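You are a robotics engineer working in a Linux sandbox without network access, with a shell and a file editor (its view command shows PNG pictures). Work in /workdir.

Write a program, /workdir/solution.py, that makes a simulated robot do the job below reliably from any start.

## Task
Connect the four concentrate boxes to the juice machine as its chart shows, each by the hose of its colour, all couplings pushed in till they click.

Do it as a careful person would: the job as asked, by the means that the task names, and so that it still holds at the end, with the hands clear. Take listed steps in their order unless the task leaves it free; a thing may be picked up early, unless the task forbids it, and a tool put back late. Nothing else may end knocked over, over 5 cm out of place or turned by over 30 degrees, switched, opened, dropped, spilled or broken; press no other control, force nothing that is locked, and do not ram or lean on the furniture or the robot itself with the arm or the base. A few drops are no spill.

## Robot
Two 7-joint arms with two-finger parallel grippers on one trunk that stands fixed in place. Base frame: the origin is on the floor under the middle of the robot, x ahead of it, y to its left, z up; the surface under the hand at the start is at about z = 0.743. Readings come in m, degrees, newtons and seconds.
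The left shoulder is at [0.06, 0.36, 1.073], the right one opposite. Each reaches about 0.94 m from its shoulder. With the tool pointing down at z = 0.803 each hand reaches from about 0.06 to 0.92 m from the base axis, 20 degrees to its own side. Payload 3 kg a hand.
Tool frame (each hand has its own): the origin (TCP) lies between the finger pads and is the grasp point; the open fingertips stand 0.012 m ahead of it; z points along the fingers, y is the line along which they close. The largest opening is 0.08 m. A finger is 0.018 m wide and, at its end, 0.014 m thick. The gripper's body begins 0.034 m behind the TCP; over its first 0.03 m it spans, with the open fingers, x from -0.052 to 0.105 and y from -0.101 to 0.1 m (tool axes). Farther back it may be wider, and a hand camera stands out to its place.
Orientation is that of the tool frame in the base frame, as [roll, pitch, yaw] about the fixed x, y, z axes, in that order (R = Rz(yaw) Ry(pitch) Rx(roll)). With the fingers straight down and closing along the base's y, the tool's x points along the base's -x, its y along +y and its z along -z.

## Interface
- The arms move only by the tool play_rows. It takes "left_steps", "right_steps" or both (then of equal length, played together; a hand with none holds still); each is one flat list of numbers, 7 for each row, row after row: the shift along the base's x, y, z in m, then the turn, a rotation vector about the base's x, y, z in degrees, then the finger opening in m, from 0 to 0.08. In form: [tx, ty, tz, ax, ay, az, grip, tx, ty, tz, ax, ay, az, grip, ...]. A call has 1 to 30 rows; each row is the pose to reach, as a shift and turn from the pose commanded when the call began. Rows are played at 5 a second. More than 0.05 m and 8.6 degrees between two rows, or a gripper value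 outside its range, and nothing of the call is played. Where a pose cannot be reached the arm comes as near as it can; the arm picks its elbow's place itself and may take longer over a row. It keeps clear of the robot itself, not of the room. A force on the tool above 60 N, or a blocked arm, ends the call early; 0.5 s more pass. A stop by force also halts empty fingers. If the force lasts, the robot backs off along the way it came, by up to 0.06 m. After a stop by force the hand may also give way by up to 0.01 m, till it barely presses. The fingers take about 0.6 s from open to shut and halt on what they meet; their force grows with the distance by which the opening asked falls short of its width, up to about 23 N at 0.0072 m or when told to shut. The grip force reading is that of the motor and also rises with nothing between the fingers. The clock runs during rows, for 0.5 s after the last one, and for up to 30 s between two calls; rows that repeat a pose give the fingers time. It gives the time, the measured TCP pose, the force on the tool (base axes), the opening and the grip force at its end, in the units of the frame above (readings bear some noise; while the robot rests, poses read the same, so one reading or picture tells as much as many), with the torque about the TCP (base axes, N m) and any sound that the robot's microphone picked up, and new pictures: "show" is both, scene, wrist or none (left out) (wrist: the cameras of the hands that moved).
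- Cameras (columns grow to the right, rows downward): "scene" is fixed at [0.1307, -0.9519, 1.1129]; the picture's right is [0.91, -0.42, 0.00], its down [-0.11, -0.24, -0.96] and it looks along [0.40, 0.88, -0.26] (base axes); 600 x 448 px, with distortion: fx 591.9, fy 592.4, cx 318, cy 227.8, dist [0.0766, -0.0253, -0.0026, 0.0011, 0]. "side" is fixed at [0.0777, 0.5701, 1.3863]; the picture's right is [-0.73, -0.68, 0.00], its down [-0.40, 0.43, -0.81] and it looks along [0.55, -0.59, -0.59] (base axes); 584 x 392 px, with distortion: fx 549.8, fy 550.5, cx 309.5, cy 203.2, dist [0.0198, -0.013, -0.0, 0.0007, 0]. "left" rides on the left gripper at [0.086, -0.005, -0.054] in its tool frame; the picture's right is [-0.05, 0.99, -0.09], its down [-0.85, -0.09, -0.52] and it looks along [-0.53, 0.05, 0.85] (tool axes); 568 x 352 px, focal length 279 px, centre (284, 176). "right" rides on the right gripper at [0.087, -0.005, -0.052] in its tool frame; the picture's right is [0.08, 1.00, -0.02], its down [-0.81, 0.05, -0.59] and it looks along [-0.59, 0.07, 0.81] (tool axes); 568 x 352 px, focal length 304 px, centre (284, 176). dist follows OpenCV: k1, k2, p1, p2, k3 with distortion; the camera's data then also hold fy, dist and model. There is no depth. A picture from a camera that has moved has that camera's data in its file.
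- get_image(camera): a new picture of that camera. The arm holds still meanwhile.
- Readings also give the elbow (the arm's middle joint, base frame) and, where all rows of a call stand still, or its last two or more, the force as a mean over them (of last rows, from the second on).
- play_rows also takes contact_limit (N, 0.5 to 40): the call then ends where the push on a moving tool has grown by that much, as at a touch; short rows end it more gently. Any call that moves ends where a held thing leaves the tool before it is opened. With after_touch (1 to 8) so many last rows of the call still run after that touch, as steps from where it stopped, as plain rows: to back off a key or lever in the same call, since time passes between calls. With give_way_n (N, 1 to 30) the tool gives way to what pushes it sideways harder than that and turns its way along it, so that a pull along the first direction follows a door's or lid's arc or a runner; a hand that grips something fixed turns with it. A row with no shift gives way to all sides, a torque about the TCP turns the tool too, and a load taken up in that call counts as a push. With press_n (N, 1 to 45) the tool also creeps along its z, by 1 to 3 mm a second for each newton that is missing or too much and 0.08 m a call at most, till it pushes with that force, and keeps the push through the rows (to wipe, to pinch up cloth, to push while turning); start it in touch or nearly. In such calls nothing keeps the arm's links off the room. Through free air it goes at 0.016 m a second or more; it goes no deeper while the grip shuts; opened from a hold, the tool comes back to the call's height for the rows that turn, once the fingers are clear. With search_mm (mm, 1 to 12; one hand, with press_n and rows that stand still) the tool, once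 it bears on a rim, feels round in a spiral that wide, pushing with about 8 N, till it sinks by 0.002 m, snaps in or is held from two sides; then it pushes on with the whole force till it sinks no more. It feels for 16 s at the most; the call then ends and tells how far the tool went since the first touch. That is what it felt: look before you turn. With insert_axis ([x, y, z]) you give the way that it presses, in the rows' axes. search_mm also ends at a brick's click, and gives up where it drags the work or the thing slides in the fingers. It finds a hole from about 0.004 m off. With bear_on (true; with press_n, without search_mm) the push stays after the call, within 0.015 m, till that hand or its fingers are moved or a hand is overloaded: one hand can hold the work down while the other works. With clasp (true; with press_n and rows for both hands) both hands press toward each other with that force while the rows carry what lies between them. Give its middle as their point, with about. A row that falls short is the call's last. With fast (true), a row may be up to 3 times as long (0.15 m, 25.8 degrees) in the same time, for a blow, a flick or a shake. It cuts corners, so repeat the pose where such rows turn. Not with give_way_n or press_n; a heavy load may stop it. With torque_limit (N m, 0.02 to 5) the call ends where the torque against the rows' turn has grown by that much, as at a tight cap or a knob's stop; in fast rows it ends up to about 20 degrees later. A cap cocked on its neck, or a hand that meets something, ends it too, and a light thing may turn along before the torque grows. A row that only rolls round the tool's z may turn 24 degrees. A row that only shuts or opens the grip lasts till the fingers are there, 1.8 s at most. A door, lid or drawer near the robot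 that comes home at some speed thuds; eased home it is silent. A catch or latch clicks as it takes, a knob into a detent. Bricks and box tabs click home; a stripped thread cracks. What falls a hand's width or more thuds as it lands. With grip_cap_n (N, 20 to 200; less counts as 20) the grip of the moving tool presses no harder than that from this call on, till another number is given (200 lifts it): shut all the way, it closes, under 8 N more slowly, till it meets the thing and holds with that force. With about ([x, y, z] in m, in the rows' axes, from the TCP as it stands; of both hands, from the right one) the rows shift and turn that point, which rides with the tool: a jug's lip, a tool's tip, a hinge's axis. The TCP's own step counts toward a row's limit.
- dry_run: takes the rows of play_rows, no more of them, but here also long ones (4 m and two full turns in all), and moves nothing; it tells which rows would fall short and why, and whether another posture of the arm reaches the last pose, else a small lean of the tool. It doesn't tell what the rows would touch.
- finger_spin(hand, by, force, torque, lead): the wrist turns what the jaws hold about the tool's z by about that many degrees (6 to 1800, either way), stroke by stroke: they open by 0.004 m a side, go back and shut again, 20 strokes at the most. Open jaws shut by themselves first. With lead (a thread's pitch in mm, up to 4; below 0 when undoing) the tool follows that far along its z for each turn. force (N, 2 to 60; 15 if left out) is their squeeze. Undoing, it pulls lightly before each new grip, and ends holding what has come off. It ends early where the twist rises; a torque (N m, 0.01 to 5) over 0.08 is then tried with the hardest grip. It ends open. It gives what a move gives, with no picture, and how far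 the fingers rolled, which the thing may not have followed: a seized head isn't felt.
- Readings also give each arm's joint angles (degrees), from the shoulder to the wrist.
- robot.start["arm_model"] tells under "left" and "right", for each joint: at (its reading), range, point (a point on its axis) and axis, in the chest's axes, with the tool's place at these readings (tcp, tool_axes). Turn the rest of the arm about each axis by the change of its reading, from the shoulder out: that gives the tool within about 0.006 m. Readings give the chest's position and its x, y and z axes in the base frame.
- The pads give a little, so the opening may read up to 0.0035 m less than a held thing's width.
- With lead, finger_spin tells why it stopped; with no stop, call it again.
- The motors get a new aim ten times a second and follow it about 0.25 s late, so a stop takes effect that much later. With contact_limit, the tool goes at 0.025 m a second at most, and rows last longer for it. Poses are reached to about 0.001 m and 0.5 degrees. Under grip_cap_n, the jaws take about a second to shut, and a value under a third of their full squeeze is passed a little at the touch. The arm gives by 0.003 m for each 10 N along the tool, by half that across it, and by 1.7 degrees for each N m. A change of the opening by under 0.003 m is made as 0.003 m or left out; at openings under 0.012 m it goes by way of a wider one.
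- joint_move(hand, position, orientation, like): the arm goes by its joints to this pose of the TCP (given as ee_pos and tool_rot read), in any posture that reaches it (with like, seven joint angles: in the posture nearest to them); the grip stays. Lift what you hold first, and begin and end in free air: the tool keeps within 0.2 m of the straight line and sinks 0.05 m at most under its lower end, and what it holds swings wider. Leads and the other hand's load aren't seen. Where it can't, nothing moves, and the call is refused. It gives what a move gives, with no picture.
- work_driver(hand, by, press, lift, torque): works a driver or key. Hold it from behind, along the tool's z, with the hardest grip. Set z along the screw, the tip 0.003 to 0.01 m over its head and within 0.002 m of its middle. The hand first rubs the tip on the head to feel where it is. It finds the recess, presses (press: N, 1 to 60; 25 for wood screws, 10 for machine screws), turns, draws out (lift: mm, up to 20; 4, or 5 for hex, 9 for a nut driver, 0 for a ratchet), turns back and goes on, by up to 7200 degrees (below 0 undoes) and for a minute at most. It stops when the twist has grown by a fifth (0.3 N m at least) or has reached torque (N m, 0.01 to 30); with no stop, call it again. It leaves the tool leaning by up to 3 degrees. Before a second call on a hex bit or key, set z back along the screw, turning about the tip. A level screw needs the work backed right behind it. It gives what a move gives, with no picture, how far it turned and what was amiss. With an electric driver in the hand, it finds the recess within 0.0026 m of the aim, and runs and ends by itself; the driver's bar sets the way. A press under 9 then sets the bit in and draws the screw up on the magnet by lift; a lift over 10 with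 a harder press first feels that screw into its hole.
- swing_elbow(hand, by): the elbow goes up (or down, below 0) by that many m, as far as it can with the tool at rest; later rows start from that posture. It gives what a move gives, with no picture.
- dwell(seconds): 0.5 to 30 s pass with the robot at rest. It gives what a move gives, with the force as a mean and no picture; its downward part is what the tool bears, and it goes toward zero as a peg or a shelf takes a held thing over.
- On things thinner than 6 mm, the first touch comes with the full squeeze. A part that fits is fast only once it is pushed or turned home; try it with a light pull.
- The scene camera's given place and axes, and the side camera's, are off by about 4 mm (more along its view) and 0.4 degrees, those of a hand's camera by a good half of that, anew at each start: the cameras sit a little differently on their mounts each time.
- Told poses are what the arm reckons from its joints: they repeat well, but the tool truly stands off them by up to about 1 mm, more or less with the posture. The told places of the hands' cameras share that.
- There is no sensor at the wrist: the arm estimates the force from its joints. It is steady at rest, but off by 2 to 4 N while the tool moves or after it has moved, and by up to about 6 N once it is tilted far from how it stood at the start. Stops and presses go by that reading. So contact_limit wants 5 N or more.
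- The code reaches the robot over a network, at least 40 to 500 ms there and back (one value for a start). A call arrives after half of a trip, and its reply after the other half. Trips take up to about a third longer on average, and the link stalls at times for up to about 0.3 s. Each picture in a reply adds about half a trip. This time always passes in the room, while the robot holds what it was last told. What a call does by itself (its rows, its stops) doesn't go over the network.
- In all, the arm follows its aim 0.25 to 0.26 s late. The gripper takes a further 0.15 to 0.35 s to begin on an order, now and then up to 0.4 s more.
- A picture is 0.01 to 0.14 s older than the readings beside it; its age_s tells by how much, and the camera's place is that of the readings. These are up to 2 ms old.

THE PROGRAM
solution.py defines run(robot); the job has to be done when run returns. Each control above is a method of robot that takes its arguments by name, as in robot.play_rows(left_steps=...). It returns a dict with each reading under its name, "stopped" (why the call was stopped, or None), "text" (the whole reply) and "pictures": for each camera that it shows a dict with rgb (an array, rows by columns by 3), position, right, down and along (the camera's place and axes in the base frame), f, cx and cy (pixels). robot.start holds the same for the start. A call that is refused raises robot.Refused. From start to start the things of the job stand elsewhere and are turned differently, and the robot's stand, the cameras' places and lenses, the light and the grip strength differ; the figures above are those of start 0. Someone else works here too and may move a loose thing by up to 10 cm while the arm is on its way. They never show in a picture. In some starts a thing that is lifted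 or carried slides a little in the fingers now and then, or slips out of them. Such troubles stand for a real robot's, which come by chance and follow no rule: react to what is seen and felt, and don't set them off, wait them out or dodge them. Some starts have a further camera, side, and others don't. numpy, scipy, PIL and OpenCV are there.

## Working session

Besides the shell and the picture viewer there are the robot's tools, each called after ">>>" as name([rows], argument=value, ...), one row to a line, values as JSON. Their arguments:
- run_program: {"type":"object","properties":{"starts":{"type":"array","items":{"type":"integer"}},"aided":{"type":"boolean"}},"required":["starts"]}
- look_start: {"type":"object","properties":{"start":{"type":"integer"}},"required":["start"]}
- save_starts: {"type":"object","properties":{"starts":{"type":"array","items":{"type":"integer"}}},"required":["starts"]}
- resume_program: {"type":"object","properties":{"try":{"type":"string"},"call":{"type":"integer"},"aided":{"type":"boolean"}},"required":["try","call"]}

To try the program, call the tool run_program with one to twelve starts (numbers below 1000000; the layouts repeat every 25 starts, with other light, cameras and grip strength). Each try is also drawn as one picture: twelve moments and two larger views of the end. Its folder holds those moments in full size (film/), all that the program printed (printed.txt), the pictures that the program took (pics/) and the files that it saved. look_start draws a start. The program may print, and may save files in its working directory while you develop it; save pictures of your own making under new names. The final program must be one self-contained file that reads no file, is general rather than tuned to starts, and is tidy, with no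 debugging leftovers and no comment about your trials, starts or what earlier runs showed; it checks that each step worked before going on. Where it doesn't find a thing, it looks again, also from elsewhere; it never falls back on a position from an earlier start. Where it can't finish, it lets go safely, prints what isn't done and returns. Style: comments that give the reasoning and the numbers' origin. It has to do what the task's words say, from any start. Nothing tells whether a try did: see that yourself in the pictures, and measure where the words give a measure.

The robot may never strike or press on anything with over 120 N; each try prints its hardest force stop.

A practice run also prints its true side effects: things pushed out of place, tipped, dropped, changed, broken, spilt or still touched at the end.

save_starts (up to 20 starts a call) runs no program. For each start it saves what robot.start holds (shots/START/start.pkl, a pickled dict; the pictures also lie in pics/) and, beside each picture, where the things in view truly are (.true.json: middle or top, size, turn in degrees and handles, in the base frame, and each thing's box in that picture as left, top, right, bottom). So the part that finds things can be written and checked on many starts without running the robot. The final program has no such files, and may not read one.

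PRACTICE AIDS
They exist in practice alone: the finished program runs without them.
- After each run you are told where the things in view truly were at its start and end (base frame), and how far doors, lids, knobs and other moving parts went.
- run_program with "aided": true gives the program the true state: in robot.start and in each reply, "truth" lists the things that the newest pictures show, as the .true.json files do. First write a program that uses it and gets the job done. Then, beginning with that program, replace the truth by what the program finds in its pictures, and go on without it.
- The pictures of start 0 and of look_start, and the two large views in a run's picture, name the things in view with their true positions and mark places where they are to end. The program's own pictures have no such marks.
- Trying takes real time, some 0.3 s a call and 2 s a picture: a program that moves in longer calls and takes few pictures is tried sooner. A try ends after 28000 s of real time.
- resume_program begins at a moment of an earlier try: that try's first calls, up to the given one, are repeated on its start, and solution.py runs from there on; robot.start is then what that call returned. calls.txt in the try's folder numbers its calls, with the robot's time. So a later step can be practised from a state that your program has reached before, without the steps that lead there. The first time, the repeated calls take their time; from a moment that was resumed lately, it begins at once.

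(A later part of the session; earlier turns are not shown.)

```bash
cd /workdir && cat src/e_bench.py src/f_grip.py
```

```text
# ---------------------------------------------------------------------- looking at the table

# When a look fails, the next one is taken from this much elsewhere.
VIEW_SHIFTS = np.array([[0, 0, 0], [-0.04, 0.08, 0.06], [0.03, -0.08, 0.04]])
TRAVEL_HEIGHT = 0.25  # the tilted hand clears the boxes


class Unfinished(Exception):
    """The job can't be taken any further."""


@dataclass(frozen=True)
class End:
    """One end of a hose, named for where it belongs: at the "machine" or at its "box"."""
    colour: str
    goal: str

    @property
    def other(self):
        return End(self.colour, "box" if self.goal == "machine" else "machine")


ENDS = [End(colour, goal) for colour in COLOURS for goal in ("machine", "box")]


class Bench:
    """What is known of the things on the table, and the looks that tell it."""

    def __init__(self, arms):
        self.arms = arms
        self.casts = dict.fromkeys(HANDS, 1.0)
        self.ports, self.boxes = {}, {}  # by colour
        self.loose = {}  # the frames of the couplings that lie about, by end
        self.clicked = set()  # the ends that were heard to go home
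        self.plugged = set()  # those of them that are still seen there
        self.views = []  # of the hoses as they now lie

    def hole(self, end):
        """The frame of the port or socket for an end; x leads into it."""
        if end.goal == "machine":
            return Frame(np.array([0, PORT_Y[self.ports[end.colour]], HOLE_HEIGHT]))
        box = self.boxes[end.colour]
        return Frame(box.world([-BOX_DEPTH / 2, 0, HOLE_HEIGHT]), box.heading)

    def place_box(self, colour, socket):
        self.boxes[colour] = Frame(socket.world([BOX_DEPTH / 2, 0, 0]) * [1, 1, 0], socket.heading)
        NOTE['boxes'] = {c: (b.origin, b.heading) for c, b in self.boxes.items()}  #dev

    def side(self, end):
        """1 for the end that belongs on its hose's left, -1 for the other."""
        return np.sign(self.hole(end).origin[1] - self.hole(end.other).origin[1])

    def obstacles(self):
        """The outlines of all that a low hand has to keep off."""
        stubs = [rectangle(hole.origin, hole.heading, -0.042, 0, 0.011) for hole in map(self.hole, self.plugged)]
        return [CABINET, PORT_BLOCK] + stubs + [box_outline(box.origin, box.heading) for box in self.boxes.values()]

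    def view(self, hand):
        return View(self.arms.picture(hand), self.arms.frame, self.casts[hand])

    def overview(self, tilt, shift):
        """A view of each half of the table from above its front edge."""
        self.arms.opening = dict.fromkeys(HANDS, 0.08)
        poses = {hand: camera_pose(shift + [-0.36, 0.27 * side, 0.5], 0, tilt) for hand, side in HANDS.items()}
        self.arms.play({hand: [pose] for hand, pose in poses.items()})
        for hand, pose in poses.items():
            self.arms.untwist(hand, pose)
        return [self.view(hand) for hand in HANDS]

    def locate_machine(self):
        """Find the machine, take up its frame and read its chart."""
        for shift in VIEW_SHIFTS:
            self.arms.frame = base = Frame(np.zeros(3))
            self.arms.play({hand: [Pose(shift + [0.45, 0.24 * side, 1.15], -22 * side, 38)]
                            for hand, side in HANDS.items()})
            pictures = {hand: self.arms.picture(hand) for hand in HANDS}
            machine = find_machine([View(picture, base) for picture in pictures.values()])
            log('machine', machine); NOTE['machine'] = machine and (machine.origin, machine.heading)  #dev
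            if machine is None:
                continue
            self.arms.frame, self.casts = machine, dict.fromkeys(HANDS, 1.0)
            self.casts = dict(zip(HANDS, map(colour_cast, self.overview(-7, shift))))
            self.ports = read_chart([View(pictures[hand], machine, self.casts[hand]) for hand in HANDS])
            log('ports', self.ports); NOTE['casts'] = self.casts  #dev
            if self.ports:
                return
        raise Unfinished("the machine's chart can't be read")

    def locate_boxes(self):
        for shift in VIEW_SHIFTS:
            boxes = find_boxes(self.overview(17, shift))
            if boxes:
                self.boxes = boxes
                NOTE['boxes'] = {c: (b.origin, b.heading) for c, b in boxes.items()}  #dev
                return
        raise Unfinished("the four boxes can't be made out")

    def add_view(self, view):
        """Keep a view of the hoses, without the colours of the chart and the boxes."""
        view.blank(grid([0.045, 0.4], [-0.16, 0.16], [0.05, 0.44]))
        for box in self.boxes.values():
            view.blank(box.world(grid([-0.084, 0.084], [-0.056, 0.056], [0.015, 0.195])))
        self.views.append(view)

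    def locate_couplings(self, shift):
        views = self.overview(-7, shift)
        self.plugged = {end for end in self.clicked if is_filled(views, end.colour, self.hole(end))}
        if self.plugged != self.clicked: log('NOTE unseen', self.clicked - self.plugged)  #dev
        self.views, self.loose = [], {}
        for view in views:
            self.add_view(view)
        for colour in COLOURS:
            ends = sorted((end for end in ENDS if end.colour == colour and end not in self.plugged), key=self.side)
            fits = [(score, coupling) for view, side in zip(self.views, HANDS.values()) if ends
                    for score, coupling in fit_couplings(view, colour, np.array([-0.13, 0.28 * side, HEX_WIDTH / 2]),
                                                         steps(0, 345, 15), 0.24, 0.32, 0.002)
                    if not self.is_plugged(view, coupling)]
            found = [coupling for _, coupling in distinct(fits, 0.04)[:len(ends)]]
            if ends: log('couplings', colour, ['%.2f %.3f %.3f %d' % (s, *c.origin[:2], wrap(c.heading)) for s, c in distinct(fits, 0.04)[:3]])  #dev
            for coupling in found:
                rest = [other.origin for other in found if other is not coupling]
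                far = rest[0] if rest else trace_hose(self.views, colour, coupling)[-1]
                self.loose[ends[-1] if coupling.origin[1] > far[1] else ends[0]] = coupling

    def is_plugged(self, view, coupling):
        """Whether what seems to lie on the table is a plugged coupling higher up on the same ray."""
        ray = view.position - coupling.origin
        raised = coupling.origin + ray * (HOLE_HEIGHT - coupling.origin[2]) / ray[2]
        return any(np.linalg.norm(self.hole(end).world([-HEX_LENGTH / 2, 0, 0]) - raised) < 0.022
                   for end in self.plugged)

    def look_at_socket(self, hand, end):
        """Correct a box's place by its socket, seen from straight ahead. False if it isn't there."""
        hole = self.hole(end)
        self.arms.opening[hand] = 0.08
        self.approach(hand, Pose(hole.world([-0.17, 0, 0]), hole.heading))
        NOTE['hole'] = (hole.origin, hole.heading, end.colour)  #dev
        socket = find_socket(self.view(hand), hole)
        NOTE.pop('hole')  #dev
        if socket:
            self.place_box(end.colour, socket)
        return socket is not None

    def look_closer(self, hand, end, pose):
        """Look down on where an end is to be gripped. False if its coupling is no longer there."""
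        self.arms.opening[hand] = 0.08
        self.approach(hand, pose)
        self.add_view(self.view(hand))
        view, coupling = self.views[-1], self.loose[end]
        if view.distance(coupling.world(grid([-0.03, 0.03], [-0.01, 0.01], 0))).max() > 1:
            return True
        fits = list(fit_couplings(view, end.colour, coupling.origin, coupling.heading + steps(-24, 24, 3), 0.02, 0.02, 0.001))
        log('closer', end, ['%.2f %.3f %.3f %d' % (s, *c.origin[:2], wrap(c.heading)) for s, c in fits])  #dev
        self.loose[end] = best_of(fits)
        return bool(fits)

    def approach(self, hand, pose):
        """Bring a hand over a pose, from the front so as to miss the machine; the other one makes room."""
        other, = HANDS.keys() - {hand}
        aside = Pose(self.arms.frame.local([0.4, 0.55 * HANDS[other], 1.2]), 0)
        return self.arms.play({hand: way_out(pose)[:0:-1], other: [aside]})

    def descend(self, hand, pose):
        return self.approach(hand, pose) and self.arms.feel(hand, way_out(pose)[0], pose)

    def withdraw(self, hand):
        self.arms.move(hand, *way_out(self.arms.pose(hand)), step=0.025)


def way_out(pose):
    """Upright, then straight up, then forward far enough to pass the machine."""
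    over = pose.upright(TRAVEL_HEIGHT)
    return [pose.upright(min(pose.at[2] + 0.07, TRAVEL_HEIGHT)), over, over.shifted(min(0, -0.12 - over.at[0]) * direction(0))]


# --------------------------------------------------------------------------- backing the boxes

def is_ready(bench, colour):
    """Whether a box may stay as it is: backed within the cameras' error, in reach of its hose, and
    square enough to leave the hand room at all holes near it."""
    box, (low, high) = bench.boxes[colour], slot_limits(bench.ports[colour])
    poses = [plug_pose(hole, NIPPLE_LENGTH) for hole in map(bench.hole, set(ENDS) - bench.plugged)]
    roomy = all(hand_room(pose.at, pose.heading, pose.tilt, bench.obstacles()) > 0.004
                for pose in poses if abs(pose.at[1] - box.origin[1]) < 0.19)
    return (is_backed(box.origin, box.heading, 14 if roomy else 3.5, 0.015)
            and all(low - 0.008 < y < high + 0.008 for _, y, _ in box.world(grid([-0.08, 0.08], 0, 0))))


def do_push(bench, push):
    arms, hand, path = bench.arms, push.hand, push.path
    arms.opening[hand] = push.opening
    if bench.descend(hand, path[0]):
        # The arm gives under the load, and a chattering box stops a call early: so the push goes
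        # on for as long as it gets further. 28 N is more than any box's friction.
        for _ in range(10):
            before = arms.pose(hand).at
            rest = path[np.argmin([np.linalg.norm(pose.at - before) for pose in path]):]
            arms.move(hand, *rest[1:-1:3], rest[-1], contact_limit=max(28 - np.linalg.norm(arms.force(hand)), 8))
            if min(np.linalg.norm(arms.pose(hand).at - place) for place in (before, path[-1].at)) < 0.003:
                break
        here = arms.pose(hand)
        arms.move(hand, here.shifted(turned(path[0].at - path[1].at, here.heading - path[0].heading)), step=0.006)
    bench.withdraw(hand)


def back_boxes(bench, tried):
    """Find the boxes and push those that need it against the rail, with a new look after a push on each side."""
    while True:
        bench.locate_boxes()
        plans = []
        for side in HANDS.values():
            movable = [colour for colour, box in bench.boxes.items()
                       if box.origin[1] * side > 0 and End(colour, "box") not in bench.plugged
                       and not is_ready(bench, colour) and sum(push.colour == colour for push in tried) < 9]
            if movable:
                plans.append(plan_pushes(bench.arms, bench.boxes, movable, bench.ports, tried))
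                log('plan', ' ; '.join('%s z%d%s n%d > %.3f %.3f %.0f' % (p.colour, 100 * p.path[0].at[2], '*' * (p.opening > .02), len(p.path), *p.result.origin[:2], p.result.heading) for p in plans[-1]))  #dev
        if not any(plans):
            return
        for plan in filter(None, plans):
            do_push(bench, plan[0])
            tried.append(plan[0])


# ------------------------------------------------------------------------------ planning grips

# Leaning by 30 degrees, on the hexagon's rear 11 mm and with the fingertips just off the table,
# the gripper's lug stays 10 mm short of the face when the coupling is home.
PLUG_TILT, PLUG_GRIP = 30, np.array([-0.018, 0, 0.0065])


@dataclass
class Grip:
    hand: str
    pose: Pose
    opening: float
    set_down: Pose = None  # only for a grip that moves an end to where it can be taken for plugging
    lift: float = 0.0


def plug_pose(hole, depth, y=0.0, z=0.0):
    """The tool pose that holds a coupling's nipple so deep in a hole."""
    return Pose(hole.world(PLUG_GRIP + [depth - NIPPLE_LENGTH - HEX_LENGTH / 2, y, z]), hole.heading, PLUG_TILT)


def tightness(bench, hand, at, heading, tilt):
    """From 0 to 1 as poses come within 3 cm of an obstacle or of the arm's limits; inf beyond."""
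    margin = np.minimum(hand_room(at, heading, tilt, bench.obstacles()) - 0.006, bench.arms.reserve(hand, at, heading, tilt))
    return np.where(margin > 0, ramp(margin, 0.03, 0), np.inf)


def clutter(bench, colour, at, heading, half_length, half_width):
    """How many cm of hose of other colours lie in a rectangle round each place."""
    patch = grid(steps(-half_length, half_length, 0.003), steps(-half_width, half_width, 0.003), 0).reshape(-1, 3)
    points = at[:, None] * [1, 1, 0] + turned(patch, heading[:, None]) + HOSE_WIDTH * UP
    paint = ramp(paint_at(bench.views, set(COLOURS) - {colour}, points), 0.15, 0.6)
    return 100 * paint.sum(1) * 0.003 ** 2 / HOSE_WIDTH


def plug_trouble(bench, end, hand, place, heading, spare=0.0):
    """How awkward it is to plug couplings that lie so; above 1 it won't do."""
    arms, hole, side = bench.arms, bench.hole(end), bench.side(end)
    at = place + turned(PLUG_GRIP, heading) + PLUG_GRIP[2] * UP
    # Turning the coupling the other way round to its hole would put a loop into the hose.
    no_loop = np.abs(side * arms.unwound(hand, at, heading) - 90) < 180
    reached = arms.reserve(hand, hole.world([-0.02, 0, 0]), hole.heading, PLUG_TILT) > 0
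    trouble = 0.5 * tightness(bench, hand, at, heading, PLUG_TILT) + 2 * ramp(at[:, 0], EDGE_X + spare + 0.001, EDGE_X)
    trouble += clutter(bench, end.colour, place, heading, 0.024 + spare / 3, 0.031 + spare / 3)
    return np.where(no_loop & reached, trouble, np.inf)


def plug_grip(bench, end):
    """The grip that takes an end straight to its hole, or None."""
    coupling = bench.loose[end]
    midway = (coupling.origin + bench.hole(end).origin) / 2
    for hand in sorted(HANDS, key=lambda hand: np.linalg.norm(bench.arms.shoulder(hand) - midway)):
        if plug_trouble(bench, end, hand, coupling.origin[None], np.array([coupling.heading])) < 1:
            return Grip(hand, Pose(coupling.world(PLUG_GRIP), coupling.heading, PLUG_TILT), 0.034)
    return None


def fingertip_drop(tilt):
    """How far the fingertips reach below the TCP."""
    return 0.012 * np.cos(np.radians(tilt)) + 0.009 * np.sin(np.radians(tilt))


def holds(bench, end, hose):
    """Ways to take hold of an end, as (cost, index of the hose's point, skew, grip): by the hexagon
    or by the hose, also askew, since the closing fingers turn either into line."""
    index = np.array([0, *range(4, min(len(hose) - 2, 25), 2)])
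    along = heading_of(hose[np.maximum(index - 1, 0)] - hose[index + 1])
    for hand, tilt, flip, skew in itertools.product(HANDS, (5, PLUG_TILT), (0, 180), (0, -20, 20, -40, 40)):
        heading, opening = along + flip + skew, 0.034 + abs(skew) / 1600
        at = hose[index] * [1, 1, 0] + (fingertip_drop(tilt) + 0.0005) * UP
        beside = clutter(bench, end.colour, at, heading, 0.015, opening / 2 + 0.014)
        cost = tightness(bench, hand, at, heading, tilt) + abs(skew) / 50 + tilt / 100 + index / 8
        cost += np.minimum(beside, 3) * np.where(index, 1.5, 0.4)
        # The hexagon is tall enough to be gripped over the top of a hose that lies beside it.
        at[0, 2] += HOSE_WIDTH * (beside[0] > 0.3)
        for i in np.flatnonzero(np.isfinite(cost)):
            yield cost[i], index[i], skew, Grip(hand, Pose(at[i], heading[i], tilt), opening, lift=0.03 + index[i] / 200)


def resting_place(bench, end, hose, index, skew, grip):
    """The best pose in which to let go of a hold, and its cost. The end rides along with the hand,
    while the hose swings about a point 0.2 m further on and springs back from any bend or shove."""
    coupling, held, anchor = bench.loose[end], hose[index], hose[min(index + 20, len(hose) - 1)]
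    shift = grid(steps(-0.2, 0.2, 0.015), steps(-0.16, 0.16, 0.02), 0).reshape(-1, 3)
    turn = wrap(heading_of(held + shift - anchor) - heading_of(held - anchor))
    place = held + shift + turned(coupling.origin - held, turn)
    at, heading = grip.pose.at + shift, grip.pose.heading - skew + turn
    stretch = np.linalg.norm(held + shift - anchor, axis=1) - np.linalg.norm(held - anchor)
    cost = np.linalg.norm(shift, axis=1) / 0.2 + np.abs(stretch) / 0.1
    cost += tightness(bench, grip.hand, at, heading, grip.pose.tilt)
    start = bench.arms.unwound(grip.hand, grip.pose.at, grip.pose.heading)
    possible = np.isfinite(cost) & (np.abs(bench.arms.unwound(grip.hand, at, heading) - start) < 150)
    possible &= (np.abs(place[:, 1]) < EDGE_Y - 0.08) & (place[:, 0] > EDGE_X)
    if end.other in bench.plugged:
        possible &= np.linalg.norm(place - bench.hole(end.other).origin, axis=1) < HOSE_LENGTH
    if not possible.any():
        return np.inf, None
    cost = cost[possible] + 2 * np.min([plug_trouble(bench, end, hand, place[possible], coupling.heading + turn[possible], 0.045)
                                        for hand in HANDS], 0)
    return cost.min(), Pose(at[possible][cost.argmin()], heading[possible][cost.argmin()], grip.pose.tilt)


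def freeing_grip(bench, end, tried):
    """A grip that moves an end to where it can be taken for plugging, or None. Holds like those
    tried before count as worse."""
    def doubt(pose):
        return sum(1.5 for old in tried if np.linalg.norm(old.at - pose.at) < 0.025)

    hose = trace_hose(bench.views, end.colour, bench.loose[end])
    ranked = sorted(((cost + doubt(grip.pose), *rest, grip) for cost, *rest, grip in holds(bench, end, hose)),
                    key=lambda hold: hold[0])
    best, least = None, np.inf
    for cost, index, skew, grip in ranked[:4]:
        more, grip.set_down = resting_place(bench, end, hose, index, skew, grip)
        log('  hold %.2f + %.2f at %d skew %d of %d' % (cost, more, index, skew, len(hose)))  #dev
        if cost + more < least:
            best, least = grip, cost + more
    return best
```

```bash
cd /workdir && cat src/g_job.py src/dev_tail.py dev/build.sh dev/sum.sh dev/ed.py dev/t10.py dev/mock.py dev/t14.py
```

```text
# ------------------------------------------------------------------------------------- the job

def feel_table(bench):
    """Take the table's height by a light touch: grips need it to a millimetre, the cameras give three."""
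    arms = bench.arms
    spots = grid(steps(-0.24, -0.12, 0.02), steps(-0.45, 0.45, 0.03), fingertip_drop(0)).reshape(-1, 3)
    headings = np.zeros(len(spots))
    cost = (tightness(bench, "left", spots, headings, 0) + np.abs(spots[:, 1] - 0.2)
            + clutter(bench, None, spots, headings, 0.03, 0.03))
    for spot in spots[np.argsort(cost)[:9:3]]:
        arms.opening["left"] = 0
        pose = Pose(spot, 0)
        touched = (bench.descend("left", pose.shifted(0.012 * UP))
                   and not arms.move("left", pose.shifted(-0.012 * UP), step=0.0015, contact_limit=6))
        error = arms.pose("left").at[2] - spot[2]
        bench.withdraw("left")
        log('table', touched, error, arms.frame.origin[2] + error)  #dev
        if touched and abs(error) < 0.006:  # any more, and it was a hose
            arms.frame = Frame(arms.frame.origin + error * UP, arms.frame.heading)
            NOTE['machine'] = (arms.frame.origin, arms.frame.heading)  #dev
            return


def touch_down(arms, hand, pose):
    """The last of the way down, with a lighter touch; gives the distance that is left."""
    arms.move(hand, pose, step=0.003, contact_limit=7)
    return np.linalg.norm(arms.pose(hand).at - pose.at)


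def holds_hexagon(arms, hand):
    return abs(arms.gap(hand) - HEX_WIDTH + 0.001) < 0.002  # the pads give by about 1 mm


def holds_any(arms, hand):
    return 0.002 < arms.gap(hand) < 0.03


def take(bench, grip):
    """Grip as planned. False if the fingers didn't get there or hold the wrong thing."""
    arms, hand = bench.arms, grip.hand
    arms.opening[hand] = grip.opening
    if not bench.descend(hand, grip.pose.shifted(0.025 * UP)):
        return False
    if touch_down(arms, hand, grip.pose) > (0.009 if grip.set_down else 0.004):
        return False
    arms.grip(hand, 0)
    return (holds_any if grip.set_down else holds_hexagon)(arms, hand)


def set_down(arms, hand, pose, lift):
    """Carry what is held to a pose. If something stops that, it is put down where it is."""
    height = pose.at[2] + lift
    if not (holds_any(arms, hand) and arms.feel(hand, arms.pose(hand).upright(height), pose.upright(height))):
        pose = arms.pose(hand).at_height(pose.at[2] + HOSE_WIDTH)
    if holds_any(arms, hand) and arms.feel(hand, pose.shifted(0.025 * UP)):
        touch_down(arms, hand, pose)


def carry(arms, hand, hole):
    """Bring a held coupling before a hole, over the plugged ones; the hand turns only where its
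    corners, 0.14 m out, miss the machine and the boxes."""
    held = arms.pose(hand)
    lifted, before = held.upright(0.1), plug_pose(hole, -0.03).upright(0.1)
    back = max(0, lifted.at[0] + 0.15) * ramp(abs(wrap(lifted.heading)), 15, 45)
    clear = lifted.shifted([-back, np.clip(before.at[1] - lifted.at[1], -back, back), 0])
    return arms.feel(hand, held.shifted(0.025 * UP), lifted, clear, before, plug_pose(hole, -0.02, 0, 0.01))


def push_in(arms, hand, hole):
    """Feel for a hole with the held coupling and push it in. True once it has clicked."""
    clicks, inward = arms.clicks, direction(hole.heading)

    def press(force, **options):
        if arms.clicks == clicks:
            arms.move(hand, hold=11, press_n=force, insert_axis=list(inward @ arms.frame.axes), **options)
            log('  depth', hole.local(arms.pose(hand).at) - hole.local(plug_pose(hole, 0).at), arms.clicks > clicks)  #dev
        return arms.clicks > clicks

    def regrip(pose):
        arms.move(hand, arms.pose(hand).shifted(0.00025 * arms.force(hand)))
        arms.grip(hand, 0.026)
        arms.move(hand, pose, step=0.004)
        arms.grip(hand, 0)

    # The search finds a hole from 4 mm off.
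    for y, z in ((0, 0), (0, 0.004), (0.005, 0), (-0.005, 0), (0, -0.004)):
        if not (holds_hexagon(arms, hand) and arms.feel(hand, plug_pose(hole, -0.015, y, z))):
            return False
        NOTE['near'] = (hole.origin, hole.heading); arms.picture(hand); NOTE.pop('near')  #dev
        arms.move(hand, plug_pose(hole, 0.025, y, z), step=0.003, contact_limit=7)
        # The first search may only slide a box home against the rail.
        if press(18, search_mm=6) or press(18, search_mm=6):
            return True
        sunk = arms.pose(hand)
        if (sunk.at - plug_pose(hole, 0.005).at) @ inward > 0:
            # Any load from the side binds the nipple, so the hand gives way to it.
            if press(30, give_way_n=2) or press(42, give_way_n=2):
                return True
            # The coupling may have slid back between the fingers: push it from behind its hexagon.
            arms.picture(hand); log('NOTE regrip')  #dev
            regrip(sunk.shifted(-0.016 * inward))
            if holds_any(arms, hand) and press(42, give_way_n=2):
                return True
            regrip(sunk.shifted(-0.004 * inward))
        arms.move(hand, arms.pose(hand).shifted(-0.03 * inward), step=0.005)
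    return False


def plug(bench, end, grip):
    """Plug a held end in, or else put it back."""
    arms, hand, hole = bench.arms, grip.hand, bench.hole(end)
    bench.clicked.discard(end)
    if not (carry(arms, hand, hole) and push_in(arms, hand, hole)):
        log('plug', end, 'NONE')  #dev
        set_down(arms, hand, grip.pose, 0.085)
        return False
    log('plug', end, 'CLICK')  #dev
    bench.clicked.add(end)
    arms.move(hand, arms.pose(hand).shifted(0.00025 * arms.force(hand)))  # the arm has given by this much
    if end.goal == "box":
        moved = arms.pose(hand).at - plug_pose(hole, NIPPLE_LENGTH).at
        bench.place_box(end.colour, Frame(hole.origin + moved, hole.heading))
    return True


def next_move(bench, tried):
    """The end to work on next and the grip for it. A hose that is begun gets finished; otherwise the
    hindmost comes first, since plugged hoses would bar the way to it. Of its ends, the one that
    draws the hose after it comes before the one that would shove it."""
    def rank(end):
        hindmost = max(coupling.origin[0] for other, coupling in bench.loose.items() if other.colour == end.colour)
        shove = bench.side(end) * (bench.loose[end].origin - bench.hole(end).origin)[1]
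        return len(tried[end]) // 3, end.other not in bench.plugged, -hindmost, not grips[end], shove

    grips = {end: plug_grip(bench, end) for end in bench.loose}
    for end in sorted(grips, key=rank):
        grip = grips[end] or freeing_grip(bench, end, tried[end])
        if grip:
            return end, grip
    return None, None


def work_on(bench, end, grip, tried):
    """Take one end a step further, planned anew after a closer look. False if that went wrong."""
    if not bench.look_closer(grip.hand, end, grip.pose):
        tried.append(grip.pose)
        return False
    grip = plug_grip(bench, end) or freeing_grip(bench, end, tried) or grip
    log('GRIP', grip)  #dev
    tried.append(grip.pose)
    worked = take(bench, grip)
    if not worked: log('take failed')  #dev
    if worked and grip.set_down:
        set_down(bench.arms, grip.hand, grip.set_down, grip.lift)
    elif worked:
        worked = plug(bench, end, grip)
    bench.arms.grip(grip.hand, grip.opening)
    bench.withdraw(grip.hand)
    return worked


def connect_all(bench):
    pushes, tried = [], {end: [] for end in ENDS}
    shifts = itertools.cycle(VIEW_SHIFTS)
    shift, worked = next(shifts), False
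    for turn in range(26):
        # Whatever went wrong, a box may have been moved.
        boxes_fresh = not worked
        if boxes_fresh:
            back_boxes(bench, pushes)
        bench.locate_couplings(shift)
        if len(bench.plugged) == len(ENDS):
            return
        if turn == 0:
            feel_table(bench)
        end, grip = next_move(bench, tried)
        log('NEXT', end, grip)  #dev
        if end is None:
            shift, worked = next(shifts), False
            NOTE['idle'] = NOTE.get('idle', 0) + 1  #dev
            if NOTE['idle'] > 3: return  #dev
        else:
            hole_known = end.goal == "machine" or bench.look_at_socket(grip.hand, end) or boxes_fresh
            worked = hole_known and work_on(bench, end, grip, tried[end])


def run(robot):
    bench = Bench(Arms(robot))
    try:
        bench.locate_machine()
        connect_all(bench)
    except Unfinished as reason:
        print(f"Stopped: {reason}.")
    for end in ENDS:
        if end not in bench.plugged:
            print(f"Not done: the {end.colour} hose isn't connected to the {end.goal}.")




import sys, pickle, time
_out = sys.stdout
_log = open('log.txt', 'w', buffering=1)
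_n = [0, 0]
np.set_printoptions(precision=4, suppress=True, linewidth=200)
def log(*a): print(*a, file=_log)
def trace_call(arms, paths, options, final=True):
    l = arms.last; _n[1] += 1
    extra = [x[:150] for x in l['text'].split('\n') if not x.startswith(('left', 'right', 'chest', 'clock', 'pictures', 'truth', 'stop')) or 'reach' in x[:40] or 'clear' in x[:80]]
    options = {k: round(v) for k, v in options.items() if k not in ('insert_axis', 'about')}
    for h in paths:
        p = arms.pose(h)
        miss = np.linalg.norm(paths[h][-1].at - p.at) if len(paths[h]) and final else 0
        log(f"  c{_n[1]} t{l['clock']} {h[0]}", p.at, '%.0f %.0f %.0f' % (p.heading, p.tilt, p.roll), 'F', l[h + '_force'], 'g', l[h + '_finger_gap'], 'J', ' '.join('%d' % l[h + '_joint angles'][k] for k in (2, 4, 5, 6)),
            'MISS %.3f' % miss if miss > .004 and not l['stopped'] else '', {k: v for k, v in options.items() if k != 'insert_axis'} or '', (l['stopped'] or '').split('): ')[-1][:60], extra or '')
def trace_picture(arms, hand, reply):
    _n[0] += 1; _n[1] += 1
    log(f'  c{_n[1]} real {time.strftime("%H:%M:%S")} picture p{_n[0]:03d}_{hand}')
    pickle.dump({'pic': reply['pictures'][hand], 'truth': reply.get('truth'), 'state': {k: v for k, v in arms.last.items() if k not in ('pictures', 'truth')}, 'note': dict(NOTE)}, open(f'p{_n[0]:03d}_{hand}.pkl', 'wb'))
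NOTE = {}

Pose.__repr__ = lambda p: '(%.3f %.3f %.4f h%d t%d)' % (*p.at, wrap(p.heading), p.tilt)
End.__repr__ = lambda e: e.colour + '/' + e.goal
Grip.__repr__ = lambda g: f'{g.hand} {g.pose}' + (f' -> {g.set_down}' if g.set_down else '')
def resumed(robot, origin, heading):
    if 'arm_model' not in robot.start:
        robot.start['arm_model'] = pickle.load(open('/workdir/shots/0/start.pkl','rb'))['arm_model']
    b = Bench(Arms(robot)); b.arms.frame = Frame(np.array(origin), heading)
    for h in HANDS: b.arms.opening[h] = round(b.arms.gap(h), 3)
    return b
#!/bin/bash
# dev build: sources + logging tail (+ optional extra file); "final" strips the dev lines
cd /workdir
if [ "$1" = final ]; then
  cat src/[a-z]_*.py | grep -v '#dev$' | sed -e :a -e '/^\n*$/{$d;N;ba' -e '}' > solution.py
else
  cat src/[a-z]_*.py src/dev_tail.py $1 > solution.py
fi
python -m py_compile solution.py && wc -l solution.py; rm -rf __pycache__
#!/bin/bash
# one line per step of each try
for d in runs/$1*; do echo "== $d $(grep -oE 'real [0-9:]+' $d/log.txt | sed -n '1p;$p' | tr '\n' ' ') untwist $(grep -c untwist $d/log.txt) reach $(grep -c 'out of reach' $d/log.txt)"
python - $d <<'PY'
import sys,re
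out=[];c=''
for l in open(sys.argv[1]+'/log.txt'):
    m=re.match(r'  c(\d+)',l)
    if m: c=m[1]
    if l.startswith('plan'): out.append('P'+l[5:6].strip())
    elif l.startswith('NEXT'): w=l.split(); out.append('| c%s %s'%(c,'none' if w[1]=='None' else w[1][0]+w[1].split('/')[1][0]))
    elif l.startswith('GRIP'): out.append(l.split()[1][0].upper()+('free' if '->' in l else ''))
    elif l.startswith('take failed'): out.append('TAKE!')
    elif l.startswith('  depth'): out.append('+' if 'True' in l else '-')
    elif l.startswith('plug') and 'NONE' in l: out.append('NONE!')
    elif l.startswith('closer') and '[]' in l: out.append('GONE!')
    elif l.startswith('NOTE'): out.append(l[5:].strip())
    elif 'out of reach' in l: out.append('reach%s!'%c)
    elif 'passed its limit' in l: out.append('OVER%s!'%c)
    elif re.search('left the|slip|thud',l): out.append('slip%s!'%c)
print(' '.join(out))
PY
done
def sub(f,*pairs):
    f='src/'+f if '/' not in f else f
    s=open(f).read()
    for a,b in zip(pairs[::2],pairs[1::2]):
        assert s.count(a)==1,(f,a,s.count(a)); s=s.replace(a,b)
    open(f,'w').write(s)
def between(f,a,b,new):
    """replace from a up to (not including) b"""
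    f='src/'+f; s=open(f).read(); assert s.count(a)==1,(a,s.count(a)); i=s.index(a); j=s.index(b,i+len(a)) if b else len(s)
    open(f,'w').write(s[:i]+new+s[j:])
# closed-loop pushing on random layouts with a perturbed model of the truth
from lib import *
from scipy.optimize import minimize
B=pickle.load(open('view/boxes.pkl','rb')); K=list(B); ports=dict(zip(COLOURS,(1,2,3,0))); import lib; lib.log=lambda *a:None
C=np.array([[i*.08,j*.0525,0] for i,j in((1,1),(1,-1),(-1,-1),(-1,1))])
def contacts(b,obs):
    out=[]
    for o in obs:
        f=Frame(np.array([*o[:2],0]),o[2])
        for P,fr,h,sg in((b.world(C),f,o[3:],1),(f.world(np.sign(C)*[*o[3:],0]),b,C[0,:2],-1)):
            for p in P:
                l=fr.local(p)[:2]; d=np.abs(l)-h; k=d.argmax()
                if d[k]<0: out.append((p,sg*np.sign(l[k])*fr.axes[k],-d[k]))
    return out
def execute(push,b,obs,R,mu,muf,W):
    # quasi-static steps with a springy arm; the finger's corner sticks up to its friction
    b=Frame(b.origin.copy(),b.heading); P=push.path
    sk=np.sign(wrap(P[1].heading-heading_of(P[1].at-P[0].at))); face=round(wrap(heading_of(P[1].at-P[0].at)-b.heading)/90)*90
    tips=[(p.at+fingertip_lead(p.tilt)*direction(p.heading)-sk*(push.opening/2+.012)*direction(p.heading+90))*[1,1,0] for p in P]
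    tips=np.vstack([np.linspace(a,c,int(np.linalg.norm(c-a)/.001)+2)[1:] for a,c in zip(tips,tips[1:])])
    D,H=(.08,.0525) if face%180==0 else(.0525,.08); u=None; off=np.zeros(3); stop=None; obs=[o for o in obs if gap(box_outline(b.origin,b.heading),[o])<.2]
    for t in tips:
        for it in range(12):
            f=Frame(b.origin,b.heading+face); l=f.local(t+off); dep=l[0]+D
            if dep<=0: u=None; F=np.zeros(3); break
            u=l[1] if u is None else min(max(u,l[1]-muf*dep),l[1]+muf*dep)
            if abs(u)>H: EV.append('off'); return b
            F=5000*np.array([dep,l[1]-u,0])@f.axes; a=f.world([-D,u,0]); v=np.array([F[0],F[1],cross(a-b.origin,F)/R])
            if np.linalg.norm(v)<W: break
            if it%2==0: cs=contacts(b,obs)
            J=[[np.array([q[0],q[1],cross(p-b.origin,q)/R]) for q in(n,np.array([-n[1],n[0],0]))] for p,n,_ in cs]; lam=np.zeros((len(cs),2))
            for _ in range(12):
                for i in range(len(cs)):
                    for j in(0,1):
                        new=lam[i,j]-J[i][j]@v/(J[i][j]@J[i][j]); new=max(new,0) if j==0 else min(max(new,-mu*lam[i,0]),mu*lam[i,0])
                        v+=J[i][j]*(new-lam[i,j]); lam[i,j]=new
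            if np.linalg.norm(v)<W: break
            v*=.0005/np.linalg.norm(v); b=Frame(b.origin+[v[0],v[1],0],b.heading+np.degrees(v[2]/R))
        if np.linalg.norm(F)>30:
            EV.append('stop')
            if stop is not None and np.linalg.norm(a-stop)<.003: break
            stop=a; off=a-t
    return b
EV=[]
WALL=[CABINET,PORT_BLOCK,np.array([RAIL_X+.02,0,0,.02,RAIL_END_Y]),np.array([FOOT_X+.02,0,0,.02,FOOT_END_Y])]
def layout(i):
    r=np.random.default_rng(i); m,bs=B[K[i%len(K)]]
    if i<2*len(K): return m,{c:Frame(b[0].copy(),b[1]) for c,b in bs.items()},r
    bx={}
    for o,n,s in(('orange','green',1),('yellow','purple',-1)):
        while 1:
            bx[o]=Frame(np.array([r.uniform(-.02,.07),s*r.uniform(.385,.48),0]),np.clip(r.normal(0,33),-80,80)); bx[n]=Frame(np.array([r.uniform(0,.07),s*r.uniform(.2,.28),0]),r.normal(0,25))
            ol=[box_outline(bx[c].origin,bx[c].heading) for c in(o,n)]
            if gap(ol[0],WALL+ol[1:])>.002 and gap(ol[1],WALL)>.002: break
    return m,bx,r
def trial(i):
    m,true,r=layout(i); b=Bench(Arms(FakeRobot)); b.arms.frame=Frame(*m); b.ports=ports; tried=[]
    par=r.uniform(.085,.1),r.uniform(.45,.9),r.uniform(.6,1.1),r.uniform(9,17); bias=r.normal(0,.002,3)*[1,1,0]
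    im=np.full((170,600,3),255,np.uint8); px=lambda p:(int(300-p[1]*480),int(100-p[0]*480))
    def draw(b,c,t=1): cv2.polylines(im,[np.array([px(q) for q in b.world(C)])],True,c,t)
    cv2.line(im,px((.162,.46)),px((.162,-.46)),(0,0,0)); cv2.rectangle(im,px((.049,.154)),px((.3,-.154)),(0,0,0)); cv2.putText(im,'%d %s'%(i,K[i%len(K)]),(260,20),0,.5,(0,0,0))
    for c in true: draw(true[c],BGR[c],2)
    def see(): b.boxes={c:Frame(t.origin+bias+r.normal(0,.0007,3)*[1,1,0],t.heading+r.normal(0,.7)) for c,t in true.items()}
    def push(_,p):
        true[p.colour]=execute(p,true[p.colour],WALL+[box_outline(t.origin,t.heading) for c,t in true.items() if c!=p.colour],*par)
        draw(true[p.colour],BGR[p.colour]); cv2.polylines(im,[np.array([px(q.at) for q in p.path])],False,(255,0,0)); cv2.putText(im,str(len(tried)+1),px(p.path[0].at),0,.4,(0,0,0))
    b.locate_boxes=see; lib.do_push=push; back_boxes(b,tried)
    bad=['%s %.3f %.3f %d'%(c,*true[c].origin[:2],true[c].heading) for c in true if not is_ready(b,c)]
    ev=EV.count('stop'),EV.count('off'); EV.clear(); return i,len(tried),bad,im,ev
if __name__=='__main__':
    from multiprocessing import Pool
    ids=range(*map(int,sys.argv[1].split(':'))) if ':' in sys.argv[1] else list(map(int,sys.argv[1:]))
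    res=Pool(2).map(trial,ids,1); print('pushes',np.mean([n for _,n,*_ in res]),'failed',sum(bool(r[2]) for r in res),'of',len(res))
    print('stops, skids',np.mean([r[4] for r in res],0))
    for i,n,bad,im,_ in res:
        if bad or n>10: print(i,K[i%len(K)],n,bad)
    ims=[r[3] for r in res if r[2] or r[1]>10][:12]
    if ims: mont(ims,'view/b.png',2,1)
# smoke test of solution.py: a robot that obeys exactly and shows the nearest stored picture
import sys,os,glob,pickle,runpy,numpy as np
from scipy.spatial.transform import Rotation as R
d='/workdir/runs/'+(sys.argv[1] if len(sys.argv)>1 else '019_start305'); N=int(sys.argv[2]) if len(sys.argv)>2 else 150
P=[(f.split('_')[-1][:-4],pickle.load(open(f,'rb'))['pic']) for f in sorted(glob.glob(d+'/p*.pkl'))]
class Done(BaseException): pass
class Robot:
    class Refused(Exception): pass
    def __init__(s): s.start=pickle.load(open('/workdir/shots/0/start.pkl','rb')); s.s=dict(s.start); s.i=0; s.n=0; s.rng=np.random.default_rng(0)
    def play_rows(s,**k):
        s.n+=1
        if s.n>N: raise Done
        s.s=dict(s.s,stopped=None,text='')
        for h in('left','right'):
            if h+'_steps' in k:
                A=np.reshape(k[h+'_steps'],(-1,7)); r=A[-1]; assert len(A)<=30 and np.isfinite(A).all() and (0<=A[:,6]).all() and (A[:,6]<=.08).all()
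                B=np.vstack([np.zeros(7),A]); assert np.linalg.norm(np.diff(B[:,:3],axis=0),axis=1).max()<=.05; Q=R.from_rotvec(B[:,3:6],degrees=True); assert np.degrees((Q[1:]*Q[:-1].inv()).magnitude()).max()<8.6
                s.s[h+'_ee_pos']=list(s.s[h+'_ee_pos']+r[:3]); s.s[h+'_tool_rot']=list((R.from_rotvec(r[3:6],degrees=True)*R.from_euler('xyz',s.s[h+'_tool_rot'],degrees=True)).as_euler('xyz',degrees=True)); s.s[h+'_finger_gap']=max(r[6],.017)
        import json; json.dumps(k)
        if 'press_n' in k and s.rng.random()<.25: s.s['text']='heard: snap'
        return s.s
    def joint_move(s,**k): return s.s
    def swing_elbow(s,**k): return s.s
    def get_image(s,camera):
        at=R.from_euler('xyz',s.s[camera+'_tool_rot'],degrees=True); pos=at.apply([.086,-.005,-.053])+s.s[camera+'_ee_pos']; al=at.apply([-.55,0,.83])
        s.i=j=min((j for j in range(len(P)) if P[j][0]==camera),key=lambda j:np.linalg.norm(P[j][1]['position']-pos)+.3*np.linalg.norm(P[j][1]['along']-al)+.002*abs(j-s.i-2))
        return dict(s.s,pictures={camera:P[j][1]})
os.makedirs('/tmp/mock',exist_ok=True); os.chdir('/tmp/mock')
try: runpy.run_path('/workdir/solution.py')['run'](Robot()); print('returned')
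except Done: print('ok, cut off')
from lib import *
N=dict(orange='orange',yellow='pineapple',green='apple',purple='grape')
def strip(P,h):
    s=P['state']; R=Rotation.from_euler('xyz',s[h+'_tool_rot'],degrees=True)
    pts=grid(.009,steps(-.07,.07,.00025),steps(-.012,.02,.00025))@R.as_matrix().T+s[h+'_ee_pos']
    v=View(P['pic'],Frame(np.zeros(3))); v.centre=v.centre-.5
    return v.read(pts).max(2)
def off(S):
    d=np.float32(np.log(np.max(S,0)[:,48:80].mean(1,keepdims=True)+5)); y=steps(-.063,.063,.00025)[:,None]; t=np.abs(y)-.05; sc=match(d,ramp(t,-.001,.001),np.abs(t)<.007); return (sc.argmax()-28)*.25,sc.max()
ims=[];X=[];A=[]
for d in sorted(glob.glob('runs/019*')):
    for h in HANDS:
        Ps=[load(f) for f in sorted(glob.glob(d+'/p*%s.pkl'%h))]; S=[strip(P,h) for P in Ps[:12] if P['state'][h+'_finger_gap']>.078]; E=[]
        for P in Ps:
            if 'hole' in P['note']:
                m=Frame(*P['note']['machine']); o,hd,c=P['note']['hole']; v=View(P['pic'],m,P['note']['casts'][h]); v.centre=v.centre-.5
                import lib; lib.log=lambda *a:0
                H=find_socket(v,Frame(o,hd)); b=[t for t in P['truth'] if t['name']==N[c]+' concentrate box']
                if H and b: E.append(-1000*H.local(m.local(np.array(b[0]['centre'])-.08*direction(b[0]['yaw']+90)))[1])
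        if E: X.append((np.mean(E),off(S)[0])); print(d[-3:],h[0],'err %.1f'%np.mean(E),'| one %.1f %.2f | two %.1f %.2f | all %.1f %.2f'%(*off(S[:1]),*off(S[:2]),*off(S)))
        A.append(np.roll(np.log(np.max(S,0)+5),-round(off(S)[0]*4),0))
        ims.append(bgr(np.repeat(np.max(S[:2],0).T[...,None],3,2)))
X=np.array(X); print(X.mean(0),X.std(0),(X[:,0]-X[:,1]).std(),np.polyfit(X[:,1],X[:,0],1))
print(np.round(np.exp(np.mean(A,0)[:,48:80].mean(1))[48:140:4]),np.round(np.exp(np.mean(A,0)[::-1,48:80].mean(1))[48:140:4]))
```

```bash
cd /workdir && cat dev/t12.py && cd /workdir && PYTHONPATH=dev python dev/t12.py 019 2>&1 | cut -c1-420 | head -30; cat dev/lib.py | head -40
```

```text
# one line per touch of a hole
import sys,glob,re,collections
C=collections.Counter(); al=len(sys.argv)>2
for d in sorted(glob.glob('runs/%s*'%sys.argv[1])):
    L=open(d+'/log.txt').read().split('\n'); cur=[]; rows=[]
    for i,l in enumerate(L):
        if l.startswith('NEXT'): end=l.split()[1]
        if l.startswith('  depth'):
            p=L[i-1]; v=[round(float(x)*1000) for x in re.search(r'\[(.*?)\]',l)[1].split()]
            k=('S' if 'sank' in p else 'f') if 'search' in p else 'p'
            cur.append((k.upper()+'!' if 'True' in l else k,v,p.split()[0]))
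        if cur and (l.startswith('plug') or "'contact_limit': 7" in l):
            key=''.join(c[0] for c in cur); C[key]+=1
            if al or 'f' in key.lower() or '!' not in key: print(d[-3:],end,cur[0][2],' '.join('%s%s'%(k,str(v).replace(' ','')) for k,v,_ in cur))
            cur=[]
print(C)
200 purple/box c88 S[18,-3,2] f[19,-4,2] p[22,-7,1] P![23,-7,1]
204 yellow/box c81 S[12,3,1] f[15,-1,2] P![18,-3,2]
204 purple/box c230 S[10,-1,2] f[11,-2,1] P![16,0,0]
204 green/box c335 f[14,-1,2] f[15,5,2] p[16,3,2] p[19,3,2] P![9,3,3]
213 orange/machine c158 f[11,1,2] f[11,0,-2] p[12,0,-2] P![18,0,-1]
213 purple/machine c246 S[16,0,2] f[16,0,1] P![21,2,2]
213 green/box c341 S[20,5,3] f[22,8,3] p[23,9,2] P![27,10,1]
213 green/machine c375 S[17,0,1] f[16,0,0] p[18,0,1] p[18,0,1] P![8,0,4]
216 purple/box c163 S[14,3,1] f[13,-4,1] P![19,-2,1]
216 orange/box c214 S[9,-1,2] f[9,-4,1] P![15,-4,1]
216 green/box c310 S[11,-2,0] f[10,-6,-2] p[13,1,-2] P![23,11,0]
216 yellow/box c349 f[4,0,-6] f[4,-1,0]
216 yellow/box c355 f[4,-2,9] f[4,-4,16]
216 yellow/box c361 f[4,3,6] f[4,1,12]
216 yellow/box c367 f[4,-3,6] f[4,-4,12]
216 yellow/box c373 f[4,-1,2] f[4,-3,7]
216 yellow/box c401 S[12,2,0] f[13,0,-1] P![17,0,0]
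219 orange/box c108 f[-3,-2,-5] S[26,-3,-14] p[27,-3,-16] p[27,-3,-16]
224 purple/machine c77 S[13,2,0] f[14,2,2] P![19,2,1]
224 purple/box c116 S[23,4,2] f[23,6,1] p[25,6,2] P![29,6,0]
224 yellow/box c256 S[14,-3,0] f[16,-8,3] p[16,-8,2] p[17,-8,2]
224 yellow/box c273 f[13,0,6] f[14,-5,6] p[15,-6,6] P![24,-6,5]
224 green/box c296 f[13,6,-4] f[15,12,-4] p[20,20,-4] p[21,22,-3]
224 orange/box c419 S[15,2,2] f[15,-2,-1] p[18,-1,-1] P![24,-1,1]
301 orange/box c97 S[20,-1,1] f[23,-1,-1] P![29,3,-1]
301 yellow/machine c137 f[17,-2,2] S![21,0,0]
301 green/box c214 f[16,-2,2] f[18,-3,0] P![26,3,0]
301 green/machine c234 S[14,1,0] f[16,0,2] P![23,0,1]
301 yellow/box c320 f[17,1,1] S![21,2,0]
305 yellow/box c137 S[10,2,0] f[12,10,2] P![19,13,0]
import sys; sys.path.insert(0,"dev")
from data import *
for f in sorted(glob.glob('src/[a-z]_*.py')): exec(compile(open(f).read(),f,'exec'))
exec(''.join(l for l in open('src/dev_tail.py') if '__repr__' in l))
from mont import mont
log=print; NOTE={}
np.set_printoptions(precision=4, suppress=True, linewidth=200)
BGR=dict(zip(COLOURS,((0,110,255),(0,210,210),(0,170,0),(200,0,160))))
class FakeRobot: start=pickle.load(open('shots/0/start.pkl','rb'))
def load(f): return pickle.load(open(f,'rb'))
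def bgr(rgb,g=.7): return cv2.cvtColor(np.uint8(255*(np.clip(np.asarray(rgb),0,255)/255)**g),cv2.COLOR_RGB2BGR)
```

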